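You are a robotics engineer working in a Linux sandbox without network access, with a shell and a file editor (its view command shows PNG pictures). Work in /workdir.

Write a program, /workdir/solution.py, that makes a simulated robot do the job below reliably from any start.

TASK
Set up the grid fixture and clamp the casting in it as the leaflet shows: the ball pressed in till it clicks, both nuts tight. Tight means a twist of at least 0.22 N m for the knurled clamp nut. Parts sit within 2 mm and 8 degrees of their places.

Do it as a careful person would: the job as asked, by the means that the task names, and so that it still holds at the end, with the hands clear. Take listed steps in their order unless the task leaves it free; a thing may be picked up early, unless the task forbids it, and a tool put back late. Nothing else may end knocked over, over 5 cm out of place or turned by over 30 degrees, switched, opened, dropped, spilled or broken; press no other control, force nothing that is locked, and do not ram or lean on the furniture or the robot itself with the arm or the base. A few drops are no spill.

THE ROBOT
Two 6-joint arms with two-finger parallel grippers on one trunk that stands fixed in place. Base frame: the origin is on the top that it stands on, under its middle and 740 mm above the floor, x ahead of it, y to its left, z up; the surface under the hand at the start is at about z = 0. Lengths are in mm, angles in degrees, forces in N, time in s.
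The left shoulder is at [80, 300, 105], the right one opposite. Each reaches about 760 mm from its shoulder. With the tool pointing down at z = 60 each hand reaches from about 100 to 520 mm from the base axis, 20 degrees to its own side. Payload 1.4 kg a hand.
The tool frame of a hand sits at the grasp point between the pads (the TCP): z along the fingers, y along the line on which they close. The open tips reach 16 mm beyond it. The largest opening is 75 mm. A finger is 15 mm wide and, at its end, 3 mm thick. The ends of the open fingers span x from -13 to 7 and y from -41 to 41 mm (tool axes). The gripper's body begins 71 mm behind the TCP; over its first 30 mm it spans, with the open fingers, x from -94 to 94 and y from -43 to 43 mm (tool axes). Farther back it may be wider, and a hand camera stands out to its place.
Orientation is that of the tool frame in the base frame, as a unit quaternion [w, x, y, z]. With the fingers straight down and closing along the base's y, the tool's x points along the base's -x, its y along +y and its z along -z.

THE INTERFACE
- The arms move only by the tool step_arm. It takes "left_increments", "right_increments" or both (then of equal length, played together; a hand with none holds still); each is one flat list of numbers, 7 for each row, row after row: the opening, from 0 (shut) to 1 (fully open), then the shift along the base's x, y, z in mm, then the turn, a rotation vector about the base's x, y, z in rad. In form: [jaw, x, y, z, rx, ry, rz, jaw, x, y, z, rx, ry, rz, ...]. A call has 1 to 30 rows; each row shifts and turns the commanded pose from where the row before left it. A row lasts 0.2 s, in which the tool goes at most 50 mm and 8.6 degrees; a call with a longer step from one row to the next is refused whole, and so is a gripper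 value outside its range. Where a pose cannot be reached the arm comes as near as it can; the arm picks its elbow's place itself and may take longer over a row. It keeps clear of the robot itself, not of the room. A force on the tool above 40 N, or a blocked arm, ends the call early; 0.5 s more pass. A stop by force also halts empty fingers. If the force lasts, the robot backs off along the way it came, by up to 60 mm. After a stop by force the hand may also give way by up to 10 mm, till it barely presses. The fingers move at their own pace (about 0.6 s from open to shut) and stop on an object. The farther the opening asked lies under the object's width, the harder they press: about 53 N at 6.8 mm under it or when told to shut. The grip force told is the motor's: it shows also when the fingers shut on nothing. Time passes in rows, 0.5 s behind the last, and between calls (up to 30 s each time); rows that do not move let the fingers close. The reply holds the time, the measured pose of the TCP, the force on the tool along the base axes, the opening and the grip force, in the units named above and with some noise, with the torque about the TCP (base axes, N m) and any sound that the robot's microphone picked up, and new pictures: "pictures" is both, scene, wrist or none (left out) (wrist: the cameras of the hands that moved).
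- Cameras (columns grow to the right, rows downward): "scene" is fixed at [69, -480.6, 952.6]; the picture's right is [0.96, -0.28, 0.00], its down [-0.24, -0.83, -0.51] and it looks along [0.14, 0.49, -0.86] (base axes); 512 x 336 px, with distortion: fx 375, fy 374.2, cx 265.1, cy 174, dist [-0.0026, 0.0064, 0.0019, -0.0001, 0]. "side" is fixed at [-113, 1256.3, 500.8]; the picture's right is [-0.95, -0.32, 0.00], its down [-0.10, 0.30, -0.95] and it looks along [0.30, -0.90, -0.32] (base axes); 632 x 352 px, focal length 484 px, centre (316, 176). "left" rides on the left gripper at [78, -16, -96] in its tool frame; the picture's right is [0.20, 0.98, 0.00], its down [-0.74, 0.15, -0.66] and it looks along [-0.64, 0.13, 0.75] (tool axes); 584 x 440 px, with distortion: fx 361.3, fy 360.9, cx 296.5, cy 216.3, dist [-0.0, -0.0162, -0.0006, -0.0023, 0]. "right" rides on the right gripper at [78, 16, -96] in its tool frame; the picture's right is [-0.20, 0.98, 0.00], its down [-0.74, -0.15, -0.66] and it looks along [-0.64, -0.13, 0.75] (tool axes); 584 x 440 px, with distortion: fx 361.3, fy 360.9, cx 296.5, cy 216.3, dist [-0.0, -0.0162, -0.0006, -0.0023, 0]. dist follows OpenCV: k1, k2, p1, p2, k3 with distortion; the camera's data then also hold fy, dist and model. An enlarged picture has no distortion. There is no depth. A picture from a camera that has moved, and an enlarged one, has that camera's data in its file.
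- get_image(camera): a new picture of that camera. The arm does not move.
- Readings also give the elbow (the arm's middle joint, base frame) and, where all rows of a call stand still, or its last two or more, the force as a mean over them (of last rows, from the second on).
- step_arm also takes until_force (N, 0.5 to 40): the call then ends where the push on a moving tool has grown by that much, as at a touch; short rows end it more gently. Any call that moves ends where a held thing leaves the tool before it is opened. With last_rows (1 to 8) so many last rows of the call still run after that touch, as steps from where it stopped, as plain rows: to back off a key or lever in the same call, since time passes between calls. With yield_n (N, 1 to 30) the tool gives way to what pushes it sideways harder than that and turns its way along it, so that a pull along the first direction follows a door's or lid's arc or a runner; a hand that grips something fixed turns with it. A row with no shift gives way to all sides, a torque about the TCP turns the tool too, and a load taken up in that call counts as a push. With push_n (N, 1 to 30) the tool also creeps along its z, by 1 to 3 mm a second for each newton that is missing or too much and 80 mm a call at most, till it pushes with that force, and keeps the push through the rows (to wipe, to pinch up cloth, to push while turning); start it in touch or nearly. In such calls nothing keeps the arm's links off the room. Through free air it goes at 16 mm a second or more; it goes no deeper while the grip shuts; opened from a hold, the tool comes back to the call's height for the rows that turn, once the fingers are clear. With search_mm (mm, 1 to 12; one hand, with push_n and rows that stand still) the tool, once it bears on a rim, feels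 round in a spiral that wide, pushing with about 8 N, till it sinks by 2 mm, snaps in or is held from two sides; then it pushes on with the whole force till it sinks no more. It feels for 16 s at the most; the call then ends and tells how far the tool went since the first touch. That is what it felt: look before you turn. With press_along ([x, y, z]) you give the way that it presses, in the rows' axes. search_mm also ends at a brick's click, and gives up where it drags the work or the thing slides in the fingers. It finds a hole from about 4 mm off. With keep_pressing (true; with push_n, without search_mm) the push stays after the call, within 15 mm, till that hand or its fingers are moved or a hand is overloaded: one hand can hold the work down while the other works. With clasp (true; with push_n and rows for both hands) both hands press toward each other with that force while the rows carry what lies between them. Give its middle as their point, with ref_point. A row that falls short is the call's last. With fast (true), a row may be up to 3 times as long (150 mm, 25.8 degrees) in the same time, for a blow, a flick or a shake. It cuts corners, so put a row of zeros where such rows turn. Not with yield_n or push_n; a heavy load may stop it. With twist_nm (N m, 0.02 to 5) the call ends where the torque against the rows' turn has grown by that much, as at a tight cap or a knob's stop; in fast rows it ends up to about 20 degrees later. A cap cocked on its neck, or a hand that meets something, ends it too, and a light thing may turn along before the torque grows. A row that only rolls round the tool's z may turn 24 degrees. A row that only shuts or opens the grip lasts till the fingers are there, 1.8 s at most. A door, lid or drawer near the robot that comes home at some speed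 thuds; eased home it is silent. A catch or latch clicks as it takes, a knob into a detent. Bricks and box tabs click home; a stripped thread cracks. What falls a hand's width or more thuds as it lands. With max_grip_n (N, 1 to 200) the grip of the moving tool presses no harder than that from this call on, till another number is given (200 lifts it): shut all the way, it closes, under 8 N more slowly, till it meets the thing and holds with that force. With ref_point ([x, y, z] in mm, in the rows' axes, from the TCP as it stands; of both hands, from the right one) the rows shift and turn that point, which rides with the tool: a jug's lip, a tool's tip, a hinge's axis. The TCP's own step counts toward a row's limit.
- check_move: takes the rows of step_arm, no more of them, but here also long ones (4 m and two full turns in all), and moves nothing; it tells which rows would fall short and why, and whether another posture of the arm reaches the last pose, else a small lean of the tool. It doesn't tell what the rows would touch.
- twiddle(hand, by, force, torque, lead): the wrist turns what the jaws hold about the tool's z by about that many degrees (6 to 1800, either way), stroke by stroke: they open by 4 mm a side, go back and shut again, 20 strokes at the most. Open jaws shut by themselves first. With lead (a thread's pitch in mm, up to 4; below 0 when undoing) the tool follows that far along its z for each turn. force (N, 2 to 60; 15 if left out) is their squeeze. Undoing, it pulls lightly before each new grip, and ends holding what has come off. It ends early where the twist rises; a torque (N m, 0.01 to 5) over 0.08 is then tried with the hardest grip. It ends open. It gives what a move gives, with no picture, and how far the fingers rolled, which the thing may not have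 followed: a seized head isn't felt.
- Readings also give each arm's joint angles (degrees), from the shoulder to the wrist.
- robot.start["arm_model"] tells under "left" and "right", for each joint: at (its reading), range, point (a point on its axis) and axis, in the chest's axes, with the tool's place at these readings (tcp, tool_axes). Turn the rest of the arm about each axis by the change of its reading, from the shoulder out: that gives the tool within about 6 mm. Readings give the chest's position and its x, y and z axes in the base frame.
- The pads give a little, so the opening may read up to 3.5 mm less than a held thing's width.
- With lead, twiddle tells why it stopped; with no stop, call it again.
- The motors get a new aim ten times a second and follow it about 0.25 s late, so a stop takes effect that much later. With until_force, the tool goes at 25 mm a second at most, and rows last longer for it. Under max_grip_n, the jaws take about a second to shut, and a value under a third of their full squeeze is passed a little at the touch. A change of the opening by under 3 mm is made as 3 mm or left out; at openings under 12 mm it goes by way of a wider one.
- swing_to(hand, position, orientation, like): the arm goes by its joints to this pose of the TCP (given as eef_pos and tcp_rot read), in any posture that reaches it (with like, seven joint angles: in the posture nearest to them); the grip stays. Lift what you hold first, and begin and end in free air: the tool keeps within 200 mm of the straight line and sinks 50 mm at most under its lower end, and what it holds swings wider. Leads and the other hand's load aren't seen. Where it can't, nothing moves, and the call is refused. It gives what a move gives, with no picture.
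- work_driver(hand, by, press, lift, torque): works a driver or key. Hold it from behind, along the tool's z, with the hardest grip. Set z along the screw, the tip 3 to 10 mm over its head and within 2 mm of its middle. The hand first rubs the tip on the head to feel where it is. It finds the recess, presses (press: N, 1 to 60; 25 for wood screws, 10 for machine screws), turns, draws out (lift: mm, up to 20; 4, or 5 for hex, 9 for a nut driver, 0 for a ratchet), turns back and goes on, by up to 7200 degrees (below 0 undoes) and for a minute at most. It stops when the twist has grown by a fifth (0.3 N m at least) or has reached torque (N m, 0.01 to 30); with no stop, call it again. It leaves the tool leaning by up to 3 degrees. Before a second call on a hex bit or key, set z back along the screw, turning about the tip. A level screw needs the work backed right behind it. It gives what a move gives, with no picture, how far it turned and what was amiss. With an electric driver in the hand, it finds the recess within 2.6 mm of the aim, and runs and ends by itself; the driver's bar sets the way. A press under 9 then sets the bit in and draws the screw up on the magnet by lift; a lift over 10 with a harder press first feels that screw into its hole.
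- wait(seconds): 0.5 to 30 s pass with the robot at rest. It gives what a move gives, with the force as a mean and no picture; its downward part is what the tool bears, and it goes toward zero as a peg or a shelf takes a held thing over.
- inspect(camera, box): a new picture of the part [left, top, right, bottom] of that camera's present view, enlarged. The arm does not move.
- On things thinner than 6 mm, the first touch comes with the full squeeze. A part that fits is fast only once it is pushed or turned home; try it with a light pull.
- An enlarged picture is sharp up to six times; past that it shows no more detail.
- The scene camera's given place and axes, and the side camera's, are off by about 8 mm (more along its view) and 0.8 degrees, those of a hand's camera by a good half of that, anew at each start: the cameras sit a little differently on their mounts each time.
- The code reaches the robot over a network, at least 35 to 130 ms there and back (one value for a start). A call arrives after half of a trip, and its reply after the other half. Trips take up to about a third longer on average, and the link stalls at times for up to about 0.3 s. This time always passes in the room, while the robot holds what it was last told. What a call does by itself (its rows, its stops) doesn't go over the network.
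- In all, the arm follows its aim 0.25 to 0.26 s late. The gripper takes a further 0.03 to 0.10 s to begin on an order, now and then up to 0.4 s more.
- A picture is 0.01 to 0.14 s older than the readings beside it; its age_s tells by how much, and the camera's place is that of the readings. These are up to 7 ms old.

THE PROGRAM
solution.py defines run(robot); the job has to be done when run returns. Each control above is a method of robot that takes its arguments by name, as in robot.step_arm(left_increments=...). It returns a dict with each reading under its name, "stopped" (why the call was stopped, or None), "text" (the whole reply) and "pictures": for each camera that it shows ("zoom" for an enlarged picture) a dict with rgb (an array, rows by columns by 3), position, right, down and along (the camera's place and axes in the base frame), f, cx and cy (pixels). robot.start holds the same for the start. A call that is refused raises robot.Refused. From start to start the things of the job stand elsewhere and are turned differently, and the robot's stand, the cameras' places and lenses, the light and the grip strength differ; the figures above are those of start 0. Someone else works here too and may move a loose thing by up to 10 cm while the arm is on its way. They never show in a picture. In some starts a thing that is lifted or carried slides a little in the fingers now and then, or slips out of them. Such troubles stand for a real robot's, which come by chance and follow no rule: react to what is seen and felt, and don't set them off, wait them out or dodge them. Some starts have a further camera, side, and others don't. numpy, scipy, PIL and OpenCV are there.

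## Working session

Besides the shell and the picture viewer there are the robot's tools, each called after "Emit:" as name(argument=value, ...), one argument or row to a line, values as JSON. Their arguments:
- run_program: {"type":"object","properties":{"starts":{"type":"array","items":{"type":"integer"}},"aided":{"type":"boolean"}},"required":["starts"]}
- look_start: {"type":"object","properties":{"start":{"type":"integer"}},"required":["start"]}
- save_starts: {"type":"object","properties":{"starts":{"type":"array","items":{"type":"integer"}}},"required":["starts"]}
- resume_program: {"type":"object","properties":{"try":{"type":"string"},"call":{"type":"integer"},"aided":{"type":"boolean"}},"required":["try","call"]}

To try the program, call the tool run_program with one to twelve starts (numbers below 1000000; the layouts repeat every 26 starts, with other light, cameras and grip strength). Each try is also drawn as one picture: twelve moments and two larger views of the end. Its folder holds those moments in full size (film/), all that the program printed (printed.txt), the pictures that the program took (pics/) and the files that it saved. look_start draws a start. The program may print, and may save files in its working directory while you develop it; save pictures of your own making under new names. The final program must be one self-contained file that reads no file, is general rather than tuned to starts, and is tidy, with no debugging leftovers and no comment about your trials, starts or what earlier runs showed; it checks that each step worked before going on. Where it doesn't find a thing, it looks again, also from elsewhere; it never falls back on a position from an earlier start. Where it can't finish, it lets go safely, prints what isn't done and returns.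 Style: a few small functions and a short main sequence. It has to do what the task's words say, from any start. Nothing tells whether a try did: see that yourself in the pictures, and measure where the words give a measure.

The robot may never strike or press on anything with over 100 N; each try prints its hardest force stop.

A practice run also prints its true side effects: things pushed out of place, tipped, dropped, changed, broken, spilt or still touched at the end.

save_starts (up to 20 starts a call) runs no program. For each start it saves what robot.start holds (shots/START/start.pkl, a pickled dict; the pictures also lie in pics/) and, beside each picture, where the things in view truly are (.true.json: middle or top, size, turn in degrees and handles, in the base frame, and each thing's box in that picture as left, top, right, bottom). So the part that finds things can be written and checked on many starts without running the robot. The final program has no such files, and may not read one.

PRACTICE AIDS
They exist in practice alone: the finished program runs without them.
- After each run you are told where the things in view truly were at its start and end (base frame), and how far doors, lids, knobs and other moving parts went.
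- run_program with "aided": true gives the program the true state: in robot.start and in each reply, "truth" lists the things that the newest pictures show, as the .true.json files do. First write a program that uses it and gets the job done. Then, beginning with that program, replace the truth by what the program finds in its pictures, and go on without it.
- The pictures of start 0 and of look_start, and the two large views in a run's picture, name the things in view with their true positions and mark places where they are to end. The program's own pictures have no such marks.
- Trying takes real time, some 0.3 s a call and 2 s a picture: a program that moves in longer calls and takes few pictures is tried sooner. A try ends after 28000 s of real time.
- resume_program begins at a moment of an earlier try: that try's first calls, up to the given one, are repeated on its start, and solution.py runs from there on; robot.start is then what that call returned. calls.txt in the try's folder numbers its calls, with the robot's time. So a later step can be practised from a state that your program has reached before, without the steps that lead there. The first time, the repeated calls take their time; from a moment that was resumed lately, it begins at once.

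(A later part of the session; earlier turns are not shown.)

View /workdir/runs/012_start0/film.png

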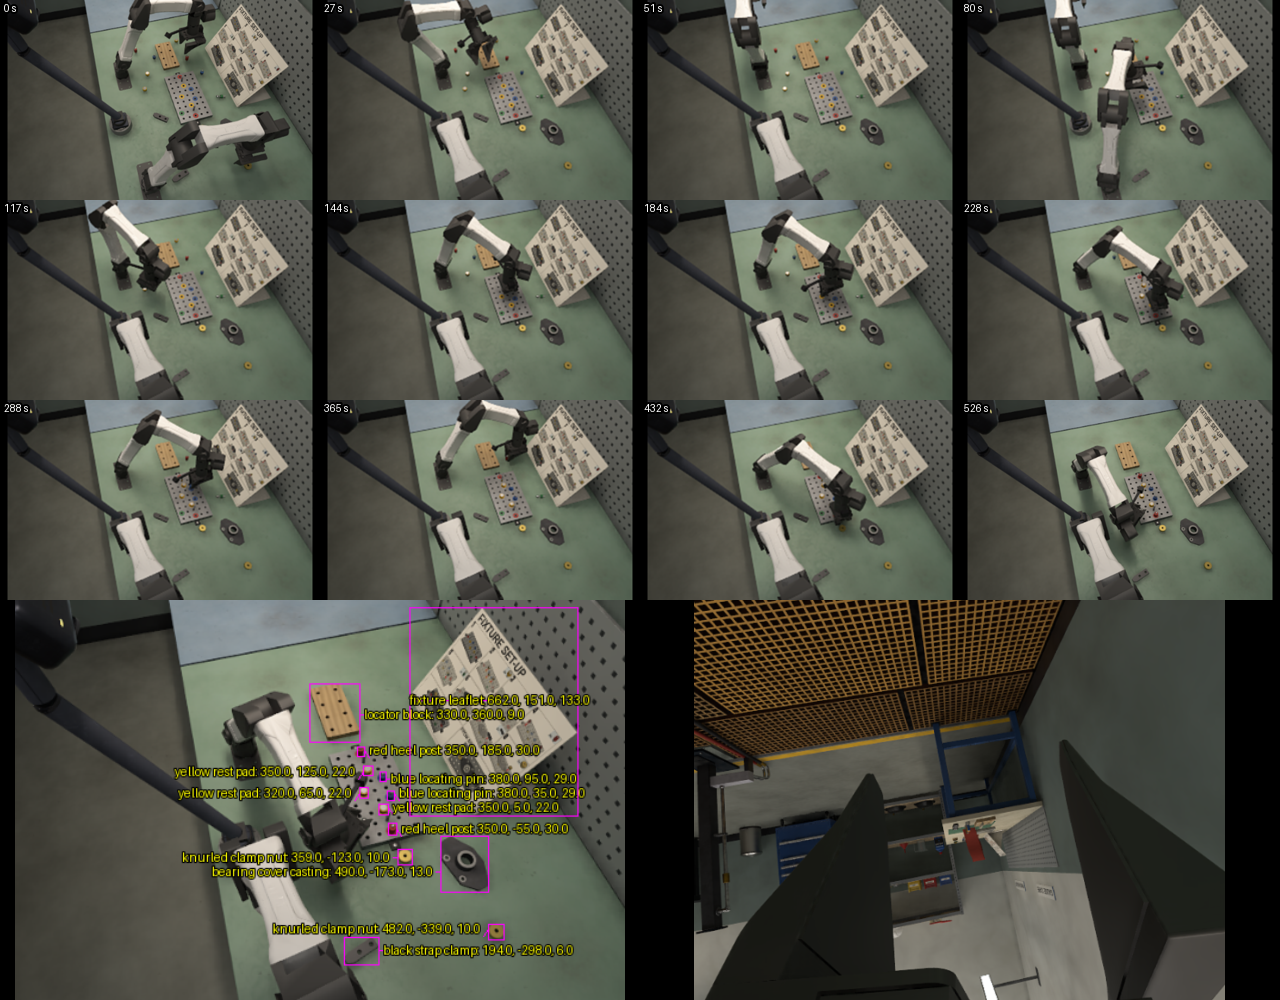

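```bash
cd /workdir/dev; wc -l src/* exp/* *.py; cat src/00_head* src/10_shapes* src/20_parts*
```

```text
   79 src/00_head.py
  121 src/10_shapes.py
   97 src/20_parts.py
  137 src/30_picture.py
  149 src/40_kin.py
   56 src/50_plate.py
  120 src/60_arm.py
   92 src/70_cell.py
   83 src/80_plan.py
   23 exp/e1.py
   24 exp/e2.py
   49 exp/e3.py
   64 exp/pre.py
   17 exp/survey.py
   27 base0.py
   71 base1.py
   12 build.py
   22 fake.py
   53 fit0.py
   13 fit1.py
   38 fit2.py
   31 kin0.py
   42 kin1.py
   26 lib.py
   11 mont.py
   13 off.py
   79 pnp0.py
   43 rec.py
   28 t1.py
   16 t10.py
   31 t11.py
   18 t12.py
   49 t13.py
    4 t14.py
   38 t15.py
   22 t2.py
   20 t3.py
   12 t4.py
   20 t5.py
   40 t6.py
    8 t7.py
    6 t8.py
   10 t9.py
 1914 total
"""Sets up the grid fixture and clamps the casting in it, in the leaflet's order.

The plate's hole grid calibrates both arms. Every part is measured in the hand
camera before it is gripped, again in the fingers, and once more in its place.
Poses are 4 x 4 matrices, lengths mm and angles radians; the table is z = 0.
"""
import itertools
from dataclasses import dataclass, field

import cv2
import numpy as np
from scipy.spatial.transform import Rotation

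DEG = np.pi / 180
X, Y, Z = np.eye(3)


class Trouble(Exception):
    """A step did not work."""


# ---------------------------------------------------------------- geometry

def shift(*offset):
    offset = np.asarray(offset[0] if len(offset) == 1 else offset, float)
    pose = np.tile(np.eye(4), offset.shape[:-1] + (1, 1))
    pose[..., :3, 3] = offset
    return pose


def turn(axis, angle):
    """Rotation about the x (0), y (1) or z (2) axis; takes arrays of angles."""
    pose = np.tile(np.eye(4), np.shape(angle) + (1, 1))
    i, j = (axis + 1) % 3, (axis + 2) % 3
    pose[..., i, i] = pose[..., j, j] = np.cos(angle)
    pose[..., j, i] = np.sin(angle)
    pose[..., i, j] = -np.sin(angle)
    return pose


def motion(twist):
    """Pose from a shift and a rotation vector."""
    pose = shift(twist[:3])
    pose[:3, :3] = Rotation.from_rotvec(twist[3:]).as_matrix()
    return pose


def difference(pose, origin):
    """The shift and rotation vector, in the outer frame, that lead from origin to pose."""
    rotation = Rotation.from_matrix(pose[:3, :3] @ origin[:3, :3].T)
    return np.r_[pose[:3, 3] - origin[:3, 3], rotation.as_rotvec()]


def nudged(pose, twist):
    """The inverse of difference."""
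    return shift(pose[:3, 3]) @ motion(twist) @ shift(-pose[:3, 3]) @ pose


def apply(pose, points):
    return np.asarray(points, float) @ np.swapaxes(pose[..., :3, :3], -1, -2) + (
        pose[..., None, :3, 3] if pose.ndim > 2 else pose[:3, 3])


def unit(vector):
    return vector / (np.linalg.norm(vector, axis=-1, keepdims=True) + 1e-12)


def heading(vector):
    return np.arctan2(vector[1], vector[0])


def wrapped(angle):
    return (angle + np.pi) % (2 * np.pi) - np.pi


inv, norm = np.linalg.inv, np.linalg.norm
DOWN = turn(1, np.pi)


# ---------------------------------------------------------------- shapes

class Solid:
    """A convex body between two polygons, with the paint that the camera sees."""

    def __init__(self, low, high, paint):
        self.rings, self.paint = np.array([low, high], float), paint
        self.points = self.rings.reshape(-1, 3)
        self.centre = self.points.mean(0)
        self.radius = norm(self.points - self.centre, axis=1).max()
        low, high = self.rings
        sides = np.cross(np.roll(low + high, -1, 0) - low - high, high - low)
        caps = [np.cross(ring[1] - ring[0], ring[2] - ring[1]) for ring in self.rings]
        anchors = np.vstack([low, low[:1], high[:1]])
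        normals = unit(np.vstack([sides, *caps]))
        self.normals = normals * np.sign(((anchors - self.centre) * normals).sum(1))[:, None]
        self.offsets = (anchors * self.normals).sum(1)

    def edges(self, eye):
        """The ends of the edges that face the eye, and whether each is on the outline."""
        lit = self.normals @ eye > self.offsets
        sides, (low, high) = lit[:-2], self.rings
        starts = np.vstack([low, high, low])
        ends = np.vstack([np.roll(low, -1, 0), np.roll(high, -1, 0), high])
        outline = np.r_[sides != lit[-2], sides != lit[-1], sides != np.roll(sides, 1)]
        crease = np.r_[sides & lit[-2], sides & lit[-1], np.zeros(len(low), bool)]
        keep = outline | crease
        return starts[keep], ends[keep], outline[keep]

    def hides(self, points, eye, grow=0.0):
        rate = (eye - points) @ self.normals.T + 1e-12
        limit = (self.offsets + grow - points @ self.normals.T) / rate
        enter = np.where(rate < 0, limit, 0).max(1)
        return np.maximum(enter, 0) < np.where(rate > 0, limit, 1).min(1)

    def moved(self, pose):
        return Solid(*apply(pose, self.rings), self.paint)

    def distance(self, points):
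        """At least how far the hull of the points lies outside; they run along the last axis but one."""
        return ((points @ self.normals.T).min(-2) - self.offsets).max(-1)


class Sphere(Solid):
    """A steel ball on the z axis."""

    def __init__(self, radius, z):
        super().__init__(circle(0.8 * radius, z - 0.6 * radius), circle(0.8 * radius, z + 0.6 * radius), "steel")

    def edges(self, eye):
        axes = np.linalg.svd([eye - self.centre])[2]
        ring = self.centre + circle(self.radius, 0) @ axes[::-1]
        return ring, np.roll(ring, -1, 0), np.ones(len(ring), bool)


def gaps_between(solids, poses, obstacles, far=40.0):
    """For each pose of the solids, the least gap to an obstacle, up to far."""
    gaps, backs = np.full(len(poses), far), inv(poses)
    for solid in solids:
        centres, points = apply(poses, [solid.centre]), apply(poses, solid.points)
        for other in obstacles:
            near = other.distance(centres) - solid.radius < gaps
            if near.any():
                gap = np.maximum(other.distance(points[near]), solid.distance(apply(backs[near], other.points)))
                gaps[near] = np.minimum(gaps[near], gap)
    return gaps


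def circle(radius, z, at=(0, 0), count=36):
    angles = np.arange(count) * 2 * np.pi / count
    return np.c_[at[0] + radius * np.cos(angles), at[1] + radius * np.sin(angles), [z] * count]


def rod(radius, low, high, paint="unseen", at=(0, 0), top_radius=None):
    count = 12 if paint == "unseen" else 36
    return Solid(circle(radius, low, at, count), circle(top_radius or radius, high, at, count), paint)


def prism(outline, low, high, paint="unseen"):
    return Solid(*[np.c_[outline, [z] * len(outline)] for z in (low, high)], paint)


def box(half_x, half_y, low, high, at=(0, 0)):
    return prism(np.array([(1, 1), (-1, 1), (-1, -1), (1, -1)]) * (half_x, half_y) + at, low, high)


def spot(radius, z, paint, at=(0, 0), count=24):
    """A round mark, such as a hole, on a face that looks up."""
    return circle(radius, z, at, count), paint


@dataclass
class Shape:
    solids: list
    spots: list = field(default_factory=list)

    def edge_points(self, eye, screens, spacing):
        """Points on the visible edges, their tangents, a point inside for each, and the paint."""
        groups = []
        for solid in self.solids:
            starts, ends, outline = solid.edges(eye)
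            crease = "unseen" if solid.paint in ("unseen", "finger") else "steel"
            groups.append((starts, ends, solid.centre, np.where(outline, solid.paint, crease)))
        for ring, paint in self.spots:
            if eye[2] > ring[0, 2]:
                groups.append((ring, np.roll(ring, -1, 0), ring.mean(0), np.full(len(ring), paint)))
        starts, ends, paints = (np.concatenate([group[i] for group in groups]) for i in (0, 1, 3))
        insides = np.vstack([np.tile(group[2], (len(group[0]), 1)) for group in groups])
        counts = np.ceil(norm(ends - starts, axis=1) / spacing).astype(int)
        index = np.repeat(np.arange(len(counts)), counts)
        share = (np.arange(len(index)) - (np.cumsum(counts) - counts)[index] + 0.5) / counts[index]
        points = starts[index] + share[:, None] * (ends - starts)[index]
        seen = paints[index] != "unseen"
        for solid in self.solids:
            seen[seen] = ~solid.hides(points[seen], eye, -0.1)
        for solid in screens:
            seen[seen] = ~solid.hides(points[seen], eye, 0.7)
        index = index[seen]
        return points[seen], unit(ends - starts)[index], insides[index], paints[index]


# ---------------------------------------------------------------- the things

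PITCH, TOP, SHANK = 30.0, 22.0, 14.0
RINGS = {"yellow": [(-2, 0), (0, -1), (2, 0)], "blue": [(-1, 1), (1, 1)],
         "red": [(-4, 0), (4, 0)], "green": [(3, -2)]}
STUDS, STUD_TOP = [(-3, 0), (3, 0)], 42.0
HOLES = np.array([(i, j) for i in range(-4, 5) for j in range(-2, 3) if (i, j) not in STUDS])
PLATE = Shape([box(140, 80, -TOP, 0), box(160, 12, -TOP, 0)]
              + [rod(4.2, 0, STUD_TOP, at=PITCH * np.array(at)) for at in STUDS],
              [spot(5.1, 0, "dark", at, 16) for at in PITCH * HOLES])
TABLE = box(2000, 2000, -200, 0)
STANDS = [rod(62, 0, 70), rod(45, 0, 600, at=(-15, 0)), rod(55, 0, 170, at=(60, 300)), rod(55, 0, 170, at=(60, -300))]
LEAFLET = Solid(box(100, 215, 0, 1, (100, 0)).rings[0], box(35, 215, 270, 271, (165, 0)).rings[0], "unseen")
BLOCK = box(95, 46, 0, 18)
WRIST = box(65, 32, -215, -135, (-32, 0))


@dataclass(eq=False)
class Kind:
    """A sort of part. Its frame's z is up and its origin lies on the face that it is seated on."""
    name: str
    paint: str
    shape: Shape
    hull: list
    rests: list        # the poses in which it can lie on the bench
    places: list       # its poses on the plate
    width: float       # between the fingers
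    grip: tuple        # the point between the fingertips
    entry: float       # how far above its place it first meets something
    round: bool = True


def peg(name, paint, radius, height, head):
    """A part with a steel shank for a ringed hole, a painted body and a steel head."""
    top = max(solid.points[:, 2].max() for solid in head) + 3 * (paint == "green")
    solids = [rod(4, -SHANK, 1 - SHANK, "steel", top_radius=5), rod(5, 1 - SHANK, 0, "steel"),
              rod(radius, 0, height, paint), *head]
    rests = [shift(0, 0, SHANK), shift(0, 0, radius) @ turn(1, np.pi / 2)]
    if paint == "yellow":
        rests.append(shift(0, 0, top) @ DOWN)
    return Kind(name, paint, Shape(solids), [rod(5, -SHANK, 0), rod(radius, 0, top)], rests,
                [shift(PITCH * i, PITCH * j, 0) for i, j in RINGS[paint]], 2 * radius, (0, 0, 7), SHANK)


def mirrored(half):
    return half + [(x, -y) for x, y in half[::-1]]


FLANGE = [(y, x) for x, y in mirrored([(-41, 18), (-13, 71), (13, 71), (41, 38)])]
BAR = mirrored([(-41, 12), (22, 12), (34, 6)])
PAD = peg("rest pad", "yellow", 11, 11.2, [rod(8.3, 11.2, 13.7, "steel")])
PIN = peg("locating pin", "blue", 9, 13, [rod(4, 13, 24.5, "steel"), rod(4, 24.5, 27, "steel", top_radius=1.5)])
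POST = peg("heel post", "red", 9, 21, [rod(4, 21, 27, "steel"), rod(4, 27, 29, "steel", top_radius=2.7)])
BALL = peg("tooling ball", "green", 9, 12.2, [rod(3.6, 12.2, 19, "steel"), Sphere(8, 26)])
CASTING = Kind("casting", "dark",
               Shape([prism(FLANGE, 0, 8, "dark"), rod(22, 8, 26, "dark")],
                     [spot(15, 26, "dark"), spot(21.8, 26, "bright", count=36)]
                     + [spot(radius, 8, paint, (x, 30)) for x in (-30, 30)
                        for radius, paint in ((4.4, "dark"), (8.2, "bright"))]),
               [prism(FLANGE, 0, 8), rod(22, 8, 26)], [np.eye(4)], [shift(0, 0, 14)], 44, (0, 0, 16), 13, False)
STRAP = Kind("strap clamp", "dark", Shape([prism(BAR, 0, 12, "dark")], [spot(4.6, 12, "dark", (x, 0)) for x in (-30, 0)]),
             [prism(BAR, 0, 12)], [np.eye(4)], [shift(-90, 0, 22), shift(90, 0, 22) @ turn(2, np.pi)],
             24, (-10, 0, 7), STUD_TOP - 22, False)
NUT = Kind("clamp nut", "brass", Shape([rod(9.9, 0, 8.5, "brass"), rod(15.8, 8.5, 19.3, "brass")], [spot(4.3, 20, "dark")]),
           [rod(16, 0, 20)], [np.eye(4)], [shift(-90, 0, 34), shift(90, 0, 34)], 32, (0, 0, 14), STUD_TOP - 34)
KINDS = [PAD, PIN, POST, BALL, CASTING, STRAP, NUT]


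@dataclass(eq=False)
class Part:
    kind: Kind
    pose: np.ndarray
    support: float = 0.0
    seated: bool = False


def fingers(width):
    """The two fingers in the tool frame."""
    solids = []
    for side in (1, -1):
        rings = [[(x, side * (width / 2 + y), z) for x, y in
                  ((front, inner), (front, outer), (back, outer), (back, inner))]
                 for z, back, front, inner, outer in
                 ((16, -6, 6.5, 0, 3), (-9, -28, 7, 0.7, 7.5), (-40, -55, 7.5, 1.7, 18),
                  (-49, -75, 7.5, 2, 21), (-53, -95, 7.5, 2, 22))]
        solids += [Solid(low, high, "unseen" if low[0][2] < 0 else "finger")
                   for low, high in zip(rings, rings[1:])]
    return solids


def hand(side, width):
    """The fingers, the gripper's body, its motor and the camera on its stalk."""
    return fingers(width) + [box(51, max(42, width / 2 + 22), -86, -53, (-44, 0)),
                             rod(30, -200, -86, at=(-44, 0)), box(55, 10, -127, -100, (30, -10 * side)),
                             rod(16, -121, -91, at=(87, -18 * side))]
```

```bash
cd /workdir/dev; cat src/30_picture* src/40_kin*
```

```text
# ---------------------------------------------------------------- pictures

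HUES = {"red": (358, 22, 0.45), "yellow": (47, 16, 0.55), "brass": (52, 20, 0.42),
        "blue": (216, 22, 0.42), "green": (138, 24, 0.46), "wood": (33, 10, 0.3)}
BENCH = np.array([0.87, 1.0, 0.89])


def likeness(rgb, paint):
    """How well colours fit a paint: from 0 to 1 for a hue, else by their brightness."""
    if paint not in HUES:
        return np.log(rgb.sum(-1) + 20) * (1.5 if paint == "bright" else -1.5)
    hsv = cv2.cvtColor(np.ascontiguousarray(rgb, np.float32), cv2.COLOR_RGB2HSV)
    hue, width, saturation = HUES[paint]
    off = np.abs((hsv[..., 0] - hue + 180) % 360 - 180)
    chroma = hsv[..., 1] * hsv[..., 2] / (hsv[..., 2] + 4)
    return np.clip((width - off) / 8 + 0.5, 0, 1) * np.clip((chroma - saturation) / 0.16 + 0.5, 0, 1)


def balance(rgb):
    """The gains that give the green bench its known colour."""
    colours = rgb.reshape(-1, 3) + 1.0
    colours = colours[colours[:, 1] > 60] / colours[colours[:, 1] > 60, 1:2]
    return BENCH / np.median(colours[(colours[:, 0] < 0.97) & (colours.sum(1) < 2.86)], 0)


class Picture:
    """An undistorted, colour-balanced picture with the camera's pose and the solids in its way."""

    def __init__(self, data, gains):
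        self.pose, self.screens, self.focal = np.eye(4), [], data["f"]
        self.lens = np.array([[data["f"], 0, data["cx"] - 0.5],
                              [0, data.get("fy", data["f"]), data["cy"] - 0.5], [0, 0, 1]])
        rgb = data["rgb"].astype(np.float32)
        self.size = np.array(rgb.shape[1::-1])
        if data.get("dist") is not None:
            maps = cv2.initUndistortRectifyMap(self.lens, np.array(data["dist"], float), None,
                                               self.lens, tuple(self.size), cv2.CV_32FC1)
            rgb = cv2.remap(rgb, *maps, cv2.INTER_LINEAR, borderMode=cv2.BORDER_REPLICATE)
        self.rgb = cv2.GaussianBlur(rgb * np.float32(gains), (0, 0), 0.6)

    @property
    def eye(self):
        return self.pose[:3, 3]

    def project(self, points):
        local = (points - self.eye) @ self.pose[:3, :3] @ self.lens.T
        return local[..., :2] / np.maximum(local[..., 2:], 1.0)

    def on_level(self, pixels, z):
        """Where the rays through these pixels meet the height z."""
        pixels = np.asarray(pixels, float)
        rays = np.concatenate([pixels, np.ones(pixels.shape[:-1] + (1,))], -1)
        rays = rays @ inv(self.lens).T @ self.pose[:3, :3].T
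        return self.eye + rays * (z - self.eye[2]) / np.minimum(rays[..., 2:], -1e-3)

    def holds(self, pixels, border=2):
        return ((pixels > border) & (pixels < self.size - 1 - border)).all(-1)

    def sample(self, pixels):
        return cv2.remap(self.rgb, np.float32(pixels), None, cv2.INTER_LINEAR,
                         borderMode=cv2.BORDER_REPLICATE)

    def scale(self, point):
        """Pixels to a millimetre at this point."""
        return self.focal / max((point - self.eye) @ self.pose[:3, 2], 1.0)

    def grain(self, point):
        """The finest detail worth looking for at this point, in mm."""
        return max(1 / self.scale(point), 0.22)


@dataclass
class Fit:
    pose: np.ndarray
    support: float = 0.0       # the share of the model's edges that the picture bears out
    count: int = 0
    weight: np.ndarray = None  # the inverse covariance of a nudge of the pose


def find_edges(picture, shape, pose, reach):
    """How many grains the picture's edges lie outside the model's, and how a nudge moves those."""
    back = inv(pose)
    screens = [solid.moved(back) for solid in picture.screens]
    grain = picture.grain(pose[:3, 3])
    points, tangents, insides, paints = shape.edge_points(apply(back, picture.eye), screens, 3.5 * grain)
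    pixel = grain * picture.scale(pose[:3, 3])
    points, tangents, insides = apply(pose, points), tangents @ pose[:3, :3].T, apply(pose, insides)
    pixels = picture.project(points)
    normals = unit(picture.project(points + 0.1 * tangents) - pixels) @ [[0, 1], [-1, 0]]
    normals *= np.sign(((pixels - picture.project(insides)) * normals).sum(1))[:, None]
    keep = picture.holds(pixels, 4)
    if keep.sum() < 12:
        return None
    points, pixels, normals, paints = points[keep], pixels[keep], normals[keep], paints[keep]
    steps = np.arange(-np.ceil(reach) - 3, np.ceil(reach) + 4)
    colours = picture.sample(pixels[:, None] + normals[:, None] * steps[:, None] * pixel)
    slope = norm(colours[:, 3:-1] - colours[:, 1:-3], axis=2)
    score = np.sqrt(slope / (colours[:, 2:-2].sum(2) + 60))
    for paint in set(paints) - {"steel"}:
        fits = likeness(colours[paints == paint], paint)
        score[paints == paint] *= np.clip(1.5 * (fits[:, :-4] - fits[:, 4:]), 0, 1)
    before, middle, after = slope[:, :-2], slope[:, 1:-1], slope[:, 2:]
    score = score[:, 1:-1] * ((middle >= before) & (middle > after))
    best = (np.arange(len(score)), (score / (1 + (steps[3:-3] / reach) ** 2)).argmax(1))
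    bend = np.minimum((before - 2 * middle + after)[best], -1e-6)
    gaps = steps[3:-3][best[1]] + np.clip(0.5 * (before - after)[best] / bend, -0.5, 0.5)
    trust = np.clip(score[best] / 0.15 - 0.7, 0, 1) * np.where(paints == "steel", 0.4, 1.0)
    along = np.stack([((picture.project(points + 0.01 * axis) - pixels) * normals).sum(1) / 0.01 / pixel
                      for axis in np.eye(3)], 1)
    return gaps, np.c_[along, np.cross(points - pose[:3, 3], along)], trust, paints


def fit_pose(picture, shape, guess, slack, reach=3.0, axes=np.eye(4)):
    """Moves a shape onto its edges in the picture, starting within reach mm of them.

    slack tells how far the guess may be off: three shifts and three turns, in these axes.
    """
    axes = np.kron(np.eye(2), axes[:3, :3])
    pose, stiffness = guess, axes @ np.diag(np.array(slack, float) ** -2) @ axes.T
    first = np.clip(reach / picture.grain(guess[:3, 3]), 2.5, 45)
    for reach in np.r_[np.geomspace(first, 2.5, 5), 2]:
        edges = find_edges(picture, shape, pose, reach)
        if edges is None:
            return Fit(guess)
        gaps, rates, trust, paints = edges
        step, spread = np.zeros(6), 0.25 * reach
        for _ in range(4):
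            share = trust / (1 + ((gaps - rates @ step) / (2 * spread)) ** 2) ** 2
            weighted = rates.T * share / spread ** 2 * min(1, 60 / len(gaps))
            step = np.linalg.solve(weighted @ rates + stiffness,
                                   weighted @ gaps - stiffness @ difference(pose, guess))
        pose = nudged(pose, step)
    met = trust * (np.abs(gaps - rates @ step) < 1.1)
    support = met.sum() / np.where(paints == "steel", 0.4, 1.0).sum()
    return Fit(pose, support, int((met > 0.3).sum()), weighted @ rates)


# ---------------------------------------------------------------- kinematics

LIMITS = DEG * np.array([[-145, -88, 2, -88, -88, -118], [145, 118, 175, 88, 88, 118]])
# An arm's errors: its base (5), joint zeros, joint play, joint sag and camera mount (6 each).
ERROR_SIZES = np.r_[[3] * 3, [1.2 * DEG] * 2, DEG * np.array([2, 1.5, 1.5, 3, 2, 3]),
                    [0.12 * DEG] * 6, [0.4 * DEG] * 6, [4] * 3, [0.5 * DEG] * 3]


def shoulder(side):
    return np.array([60, 300 * side, 105.0])


def links(side, q):
    """The frames of the elbow, the wrist and the tool."""
    elbow = shift(shoulder(side)) @ turn(2, q[..., 0]) @ shift(20, 0, 0)
    elbow = elbow @ turn(1, q[..., 1]) @ shift(0, 0, 264)
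    wrist = elbow @ turn(1, q[..., 2]) @ shift(-60, 0, 245) @ turn(1, q[..., 3]) @ shift(0, 0, 74)
    return elbow, wrist, wrist @ turn(0, q[..., 4]) @ turn(2, q[..., 5]) @ shift(44, 0, 166.3)


def joints_for(side, tool):
    """The joint angles that give a tool pose; NaN beyond the arm's length."""
    x, y, z = np.moveaxis((tool @ [-44, 0, -166.3, 1])[..., :3] - shoulder(side), -1, 0)
    yaw = np.arctan2(y, x)
    local = turn(2, -yaw) @ tool
    pitch = np.arctan2(local[..., 0, 2], local[..., 2, 2]) % (2 * np.pi)
    out, up = np.hypot(x, y) - 20 - 74 * np.sin(pitch), z - 74 * np.cos(pitch)
    forearm = np.hypot(60, 245)
    cosine = (out ** 2 + up ** 2 - 264 ** 2 - forearm ** 2) / (2 * 264 * forearm)
    bend = np.arccos(np.where(np.abs(cosine) < 0.99, cosine, np.nan))
    lift = np.arctan2(out, up) - np.arctan2(forearm * np.sin(bend), 264 + forearm * cosine)
    bend = bend + np.arctan2(60, 245)
    return np.stack([yaw, lift, bend, pitch - lift - bend, np.arcsin(np.clip(-local[..., 1, 2], -1, 1)),
                     np.arctan2(local[..., 1, 0], local[..., 1, 1])], -1)


def joint_room(q):
    """How far the joints are from their nearest limit."""
    return np.nan_to_num(np.minimum(q - LIMITS[0], LIMITS[1] - q).min(-1), nan=-1.0)


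def nominal_mount(side):
    mount = shift(78.2, -16.3 * side, -96.4)
    mount[:3, :3] = Rotation.from_matrix([[0.2032 * side, -0.7386, -0.6428],
                                          [0.9791, 0.1534 * side, 0.1333 * side],
                                          [0, -0.6565, 0.7544]]).as_matrix()
    return mount


def true_base(side, errors):
    tilt = turn(0, errors[..., 3]) @ turn(1, errors[..., 4])
    return shift(shoulder(side) + errors[..., :3]) @ tilt @ shift(-shoulder(side))


def joint_errors(errors, q, lead=0.0):
    """True less read joint angles; lead tells which way each motor was last driven."""
    slopes = np.sin(np.cumsum(q[..., 1:4], -1) - [0, 0.24, 0])
    none = np.zeros(q.shape[:-1])
    load = np.stack([none, 0.7 * (slopes[..., 0] + slopes[..., 1]), slopes[..., 1], slopes[..., 2],
                     np.sin(q[..., 4]), none], -1)
    return errors[..., 5:11] + errors[..., 11:17] * lead + errors[..., 17:23] * load


def true_tool(side, errors, q, lead=0.0):
    return true_base(side, errors) @ links(side, q + joint_errors(errors, q, lead))[2]


def true_mount(side, errors):
    tilt = turn(0, errors[..., 26]) @ turn(1, errors[..., 27]) @ turn(2, errors[..., 28])
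    return nominal_mount(side) @ shift(errors[..., 23:26]) @ tilt


def small_twists(poses):
    """Shift and rotation vector of poses that lie near the identity."""
    spin = (poses - np.swapaxes(poses, -1, -2))[..., [2, 0, 1], [1, 2, 0]] / 2
    return np.concatenate([poses[..., :3, 3], spin], -1)


def in_camera(picture, fit, noise):
    """A fit as the camera's pose in the thing's frame, with a matrix that whitens its error."""
    back = picture.pose[:3, :3].T
    lever = np.cross(np.eye(3), picture.eye - fit.pose[:3, 3]).T
    rates = np.block([[back, back @ lever], [0 * back, back]])
    spread = rates @ inv(fit.weight + np.diag([1e-3] * 3 + [1] * 3)) @ rates.T
    return inv(fit.pose) @ picture.pose, np.linalg.cholesky(inv(spread + np.diag(noise) ** 2)).T


class Calibration:
    """Both arms' errors and the plate's place, fitted to views of the plate and of the fingers."""

    NOISE = np.array([0.35] * 3 + [0.08 * DEG] * 3)

    def __init__(self):
        self.values, self.plate_known = np.zeros(2 * len(ERROR_SIZES) + 3), False
        self.sizes = np.r_[ERROR_SIZES, ERROR_SIZES, 100, 100, 1]
        self.priors, self.views, self.mounts = self.values.copy(), {1: [], -1: []}, {}

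    def errors(self, side, values=None):
        values = self.values if values is None else values
        return values[..., :len(ERROR_SIZES)] if side > 0 else values[..., len(ERROR_SIZES):-3]

    def plate(self, values=None):
        values = self.values if values is None else values
        return shift(values[..., -3:] * [1, 1, 0] + TOP * Z) @ turn(2, values[..., -1])

    def place(self, picture):
        """Gives a picture its camera's pose, as now reckoned."""
        errors = self.errors(picture.side)
        picture.tool = true_tool(picture.side, errors, *picture.joints)
        picture.pose = picture.tool @ true_mount(picture.side, errors)
        picture.screens = [solid.moved(picture.tool) for solid in fingers(picture.width)]
        return picture

    def add_view(self, picture, fit):
        if not self.plate_known:
            self.values[-3:] = self.priors[-3:] = *fit.pose[:2, 3], heading(fit.pose[:, 0])
            self.plate_known = True
        self.views[picture.side].append((*picture.joints, *in_camera(picture, fit, self.NOISE)))

    def pin_plate(self):
        """Keeps the plate where it is now reckoned, so that places found so far stay valid."""
        self.priors[-3:], self.sizes[-3:] = self.values[-3:], (0.01, 0.01, 1e-4)

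    def misfits(self, values):
        """Whitened errors, six to an observation, for each row of values."""
        rows, values = [], values[:, None]
        for side in (1, -1):
            errors = self.errors(side, values)
            mount = true_mount(side, errors)
            if side in self.mounts:
                seen, whiten = self.mounts[side]
                rows.append(small_twists(inv(seen) @ mount) @ whiten.T)
            if self.views[side]:
                q, lead, seen, whiten = map(np.array, zip(*self.views[side]))
                off = inv(self.plate(values) @ seen) @ true_tool(side, errors, q, lead) @ mount
                rows.append((whiten @ small_twists(off)[..., None])[..., 0])
        return np.concatenate(rows, 1)

    def solve(self, rounds=2):
        steps = np.diag(self.sizes * 1e-3)
        for done in range(rounds):
            misfits = self.misfits(self.values + np.vstack([0 * steps[0], steps]))
            sizes = norm(misfits[0], axis=1, keepdims=True)
            misfits = (misfits / np.hypot(1, sizes / max(5, 2 * np.median(sizes)))).reshape(len(misfits), -1)
            rates = (misfits[1:] - misfits[0]) / 1e-3
            pull = rates @ misfits[0] + (self.values - self.priors) / self.sizes
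            self.values = self.values - self.sizes * np.linalg.solve(rates @ rates.T + np.eye(len(rates)), pull)
```

```bash
cd /workdir/dev; cat src/50_plate* src/60_arm* src/70_cell*
```

```text
# ---------------------------------------------------------------- finding the plate

def dark_holes(picture):
    """The middles of dark ellipses in the picture, and the colour of the ring round each."""
    value = picture.rgb.max(2)
    around = cv2.morphologyEx(value, cv2.MORPH_CLOSE, np.ones((41, 41), np.uint8))
    middles, rings = [], []
    for outline in cv2.findContours(np.uint8(value < 0.62 * around), cv2.RETR_LIST, cv2.CHAIN_APPROX_NONE)[0]:
        if len(outline) < 10 or not picture.holds(outline, 1).all():
            continue
        middle, (short, long), _ = cv2.fitEllipse(outline)
        if short > max(2, 0.3 * long) and abs(cv2.contourArea(outline) / (np.pi / 4 * short * long) - 1) < 0.08:
            colours = picture.sample(middle + 2.1 * (outline - np.array(middle)))
            fits = [paint for paint in RINGS if likeness(colours, paint).mean() > 0.4]
            middles.append(middle)
            rings.append(fits[0] if fits else "")
    return np.array(middles).reshape(-1, 2), np.array(rings, str)


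def grow_grid(flat, rings, cells, seed):
    """Spreads a guess of the holes' grid cells out from a seed; gives the matches."""
    paints = np.array([next((p for p in RINGS if tuple(hole) in RINGS[p]), "") for hole in HOLES])
    for radius, limit in ((1.6, 0.3), (2.5, 0.3), (4, 0.25), (9, 0.2), (9, 0.1)):
        gaps = norm(cells[:, None] - HOLES, axis=2)
        nearest = gaps.argmin(1)
        good = (gaps.min(1) < limit) & (norm(cells - seed, axis=1) < radius) & (paints[nearest] == rings)
        if good.sum() < 4 + radius // 2:
            return np.zeros(len(flat), bool), None
        if radius < 3:
            basis = np.c_[flat, np.ones(len(flat))]
            cells = basis @ np.linalg.lstsq(basis[good], HOLES[nearest[good]], rcond=None)[0]
        elif (mapping := cv2.findHomography(flat[good], np.float64(HOLES[nearest[good]]))[0]) is not None:
            cells = cv2.perspectiveTransform(flat[None], mapping)[0]
    return good, HOLES[nearest]


def spot_plate(picture):
    """The plate's pose from its holes and coloured rings alone, or None."""
    pixels, rings = dark_holes(picture)
    flat = picture.on_level(pixels, TOP)[:, :2]
    places = flat @ [1, 1j]
    best, match = 0, None
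    for i in np.flatnonzero(rings != ""):
        steps = [step for step in places - places[i] if 0.7 < abs(step) / PITCH < 1.25]
        for step, seed, quarter in itertools.product(steps[:2], RINGS[rings[i]], (1, 1j, -1, -1j)):
            cells = (places - places[i]) / step * quarter + complex(*seed)
            good, holes = grow_grid(flat, rings, np.c_[cells.real, cells.imag], seed)
            if good.sum() > max(best, 13) and (rings[good] != "").sum() >= 4:
                best, match = good.sum(), (PITCH * np.c_[holes[good], np.zeros(good.sum())], pixels[good])
    if match is None:
        return None
    _, rotation, position = cv2.solvePnP(*match, picture.lens, None, flags=cv2.SOLVEPNP_IPPE)
    pose = picture.pose @ motion(np.r_[position.ravel(), rotation.ravel()])
    return pose if pose[2, 2] > 0.95 else None


# ---------------------------------------------------------------- moving an arm

DITHER = DEG * np.array([0.5, 1, -1, 1, 0.8, 0.5])
OPEN = 75.0


class Arm:
    """One arm: its last readings, its motors' aim and what it holds."""

    def __init__(self, robot, side, calibration):
        self.robot, self.side, self.calibration = robot, side, calibration
        self.name = "left" if side > 0 else "right"
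        self.reading, self.opening, self.load = robot.start, OPEN, []
        self.aim, self.gains = self.joints, None
        self.rest = DEG * np.array([75 * side, -25, 95, 75, 0, 0])

    def read(self, key):
        return np.array(self.reading[f"{self.name}_{key}"], float)

    @property
    def errors(self):
        return self.calibration.errors(self.side)

    @property
    def joints(self):
        pose = shift(self.read("eef_pos"))
        pose[:3, :3] = Rotation.from_quat(np.roll(self.read("tcp_rot"), -1)).as_matrix()
        return joints_for(self.side, pose)

    @property
    def lead(self):
        return np.clip((self.aim - self.joints) / (0.3 * DEG), -1, 1)

    @property
    def tool(self):
        return true_tool(self.side, self.errors, self.joints, self.lead)

    def joints_at(self, tools):
        q = joints_for(self.side, inv(true_base(self.side, self.errors)) @ tools)
        return q - joint_errors(self.errors, q)

    def gaps(self, q, obstacles, opening=None, load=None):
        """How far the hand and its load stay from the obstacles at each row of joint angles."""
        tools = true_tool(self.side, self.errors, q)
        solids = hand(self.side, opening or self.opening) + (self.load if load is None else load)
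        return np.minimum(gaps_between(solids, tools, obstacles),
                          gaps_between([WRIST], tools @ shift(-44, 0, 0) @ turn(2, -q[:, 5]), obstacles))

    def call(self, control, **arguments):
        self.reading = {**self.reading, **getattr(self.robot, control)(**arguments)}

    def rows(self, stations, step=35.0):
        """Rows of joint angles from the present aim through the stations."""
        rows = [self.aim]
        for q in stations:
            poses = links(self.side, np.linspace(rows[-1], q, 9))[2]
            rates = 8 * np.array([difference(*pair) for pair in zip(poses[1:], poses)])
            count = max(norm(rates[:, :3], axis=1).max() / step, norm(rates[:, 3:], axis=1).max() / (7.5 * DEG))
            rows.extend(np.linspace(rows[-1], q, int(count) + 2)[1:])
        return np.array(rows[1:])

    def play(self, rows, **options):
        """Steps through rows of joint angles and tells whether that was stopped."""
        for first in range(0, len(rows), 30):
            poses = links(self.side, np.vstack([self.aim, rows[first:first + 30]]))[2]
            steps = [[self.opening / OPEN, *difference(*pair)] for pair in zip(poses[1:], poses)]
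            self.call("step_arm", pictures="none", **{f"{self.name}_increments": np.ravel(steps).tolist()}, **options)
            self.aim = self.joints if self.reading["stopped"] else rows[first:first + 30][-1]
            if self.reading["stopped"]:
                return True
        return False

    def travel(self, goal, obstacles):
        """Goes to these joint angles, with the arm raised or bent aside as the obstacles need."""
        needed = min(25, self.gaps(np.array([self.aim, goal]), obstacles).min() - 1)
        lifts = np.outer([0, 6, 12, 20, 30], [0, -1, 0, 0, 0, 0])
        dodges = np.random.default_rng(0).normal(size=(80, 6)) * np.outer(np.linspace(8, 30, 80), [.5, 1, 1, 1, .5, 0])
        gap, route = -np.inf, None
        for detour in DEG * np.vstack([lifts, dodges]):
            ends = np.clip([self.aim + detour, goal + detour], *(LIMITS + [[4 * DEG], [-4 * DEG]]))
            stations = [*ends, goal] if detour.any() else [goal]
            gap, route = max((gap, route), (self.gaps(self.rows(stations, 15), obstacles).min(), stations),
                             key=lambda choice: choice[0])
            if gap >= needed:
                break
        if gap < min(needed, 8):
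            raise Trouble(f"the {self.name} hand has no free way")
        if self.play(self.rows(route + [goal])):
            raise Trouble(f"the {self.name} arm was stopped on its way")

    def settle(self, tool, tolerance=0.5):
        """Goes straight to a near pose and shakes off the joints' friction there."""
        goal = self.joints_at(tool)
        for _ in range(3):
            shakes = np.linspace(1.4, 0.3, 20) * (-1) ** np.arange(20)
            if self.play(np.vstack([self.rows([goal], 12), goal + shakes[:, None] * DITHER, goal])):
                raise Trouble(f"the {self.name} arm was stopped")
            self.aim = self.joints
            if norm(self.tool[:3, 3] - tool[:3, 3]) < tolerance:
                break

    def look(self, point=None, span=None):
        """A picture from the hand's camera; with a point, one enlarged to about span mm round it."""
        if point is None:
            self.call("get_image", camera=self.name)
            return self.picture(self.reading["pictures"][self.name])
        whole = self.picture(self.robot.start["pictures"][self.name])
        half = whole.size / 2 * np.clip(span * whole.scale(point) / whole.size[1], 1 / 6, 1)
        middle = np.clip(whole.project(point), half, whole.size - half)
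        self.call("inspect", camera=self.name, box=np.r_[middle - half, middle + half].round().astype(int).tolist())
        return self.picture(self.reading["pictures"]["zoom"])

    def picture(self, data):
        if self.gains is None:
            self.gains = balance(self.robot.start["pictures"][self.name]["rgb"])
        picture = Picture(data, self.gains)
        picture.side, picture.joints, picture.width = self.side, (self.joints, self.lead), self.read("grip_width")
        return self.calibration.place(picture)


# ---------------------------------------------------------------- looking round the bench

def grid(*ranges):
    """Every combination of the values, as one flat array for each range."""
    return [values.ravel() for values in np.meshgrid(*ranges, indexing="ij")]


class Cell:
    """Both arms and all that is known of the bench."""

    def __init__(self, robot):
        self.calibration = Calibration()
        self.arms = [Arm(robot, side, self.calibration) for side in (1, -1)]
        self.furniture = [box(2000, 2000, 0, 85), box(400, 2000, 0, 270, (785, 0))]  # all that is not yet seen
        self.parts, self.pictures = [], []

    @property
    def plate(self):
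        return self.calibration.plate()

    def obstacles(self, but=None):
        return [TABLE, *STANDS, *self.furniture,
                *(solid.moved(part.pose) for part in self.parts if part is not but for solid in part.kind.hull)]

    def floor_under(self, point):
        """The bench, the plate or the block: whichever lies highest under the point."""
        below = [solid for solid in (TABLE, *self.furniture)
                 if solid.points[:, 2].max() < TOP + 1 and solid.distance(np.array([[*point[:2], 0]])) <= 1e-6]
        return max(below, key=lambda solid: solid.points[:, 2].max())

    def go(self, arm, q):
        """Parks the other arm and takes this one to the joint angles."""
        for other in self.arms:
            if other is not arm and np.abs(other.aim - other.rest).max() > 5 * DEG:
                other.travel(other.rest, self.obstacles())
        arm.travel(q, self.obstacles())

    def viewpoints(self, arm, point, distance):
        """Joint angles at which the hand's camera sees the point, and how slanted each view is."""
        azimuth, slant, spin = grid(DEG * np.arange(0, 360, 30), DEG * np.array([8, 20, 32, 44, 55]),
                                    DEG * np.arange(0, 360, 20))
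        cameras = shift(point) @ turn(2, azimuth) @ turn(1, slant) @ shift(0, 0, distance) @ DOWN @ turn(2, spin)
        q = arm.joints_at(cameras @ turn(0, -14 * DEG) @ inv(true_mount(arm.side, arm.errors)))
        keep = (joint_room(q) > 5 * DEG) & (np.abs(q[:, 4]) < 65 * DEG) & (np.abs(q[:, 0]) < 110 * DEG)
        for solid in STANDS:
            keep &= ~solid.hides(cameras[:, :3, 3], point + 15 * Z, 15)
        keep[keep] = arm.gaps(q[keep], self.obstacles()) > 30
        return q[keep], slant[keep]

    def look_at(self, point, distance=320):
        """A picture of this point, by whichever hand sees it best, or None."""
        offers = [(slant / DEG + 8 * norm(q - arm.aim), arm, q) for arm in self.arms
                  for q, slant in zip(*self.viewpoints(arm, point, distance))]
        if not offers:
            return None
        _, arm, q = min(offers, key=lambda offer: offer[0])
        self.go(arm, q)
        return self.photograph(arm)

    def photograph(self, arm):
        arm.play(np.array([arm.aim]))
        picture = arm.look()
        self.pictures.append(picture)
        guess = spot_plate(picture)
        if guess is not None:
            fit = fit_pose(picture, PLATE, guess, [5] * 3 + [2 * DEG] * 3, 1.5)
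            note("plate", arm.name, round(fit.support, 2), fit.count, tw(fit.pose, self.plate))
            if fit.support > 0.6:
                self.calibration.add_view(picture, fit)
                self.calibration.solve()
        return picture

    def find_plate(self):
        for x, y in itertools.product((350, 250, 450), (100, -100, 300, -300)):
            self.look_at(np.array([x, y, 0.0]), 350)
            if self.calibration.plate_known:
                return
        raise Trouble("the plate is not to be seen")

    def calibrate(self, arm):
        """Views the plate from postures that differ as much as they can."""
        q = np.vstack([self.viewpoints(arm, self.plate[:3, 3], distance)[0] for distance in (240, 300, 360)])
        novelty = 100 - norm(q - arm.aim, axis=1)
        for _ in range(10):
            if len(self.calibration.views[arm.side]) >= 6 or not len(q):
                break
            chosen = q[novelty.argmax()]
            novelty = np.minimum(novelty, norm((q - chosen) * [2, 1, 1, 1, 1, 0.7], axis=1))
            self.go(arm, chosen)
            self.photograph(arm)
```

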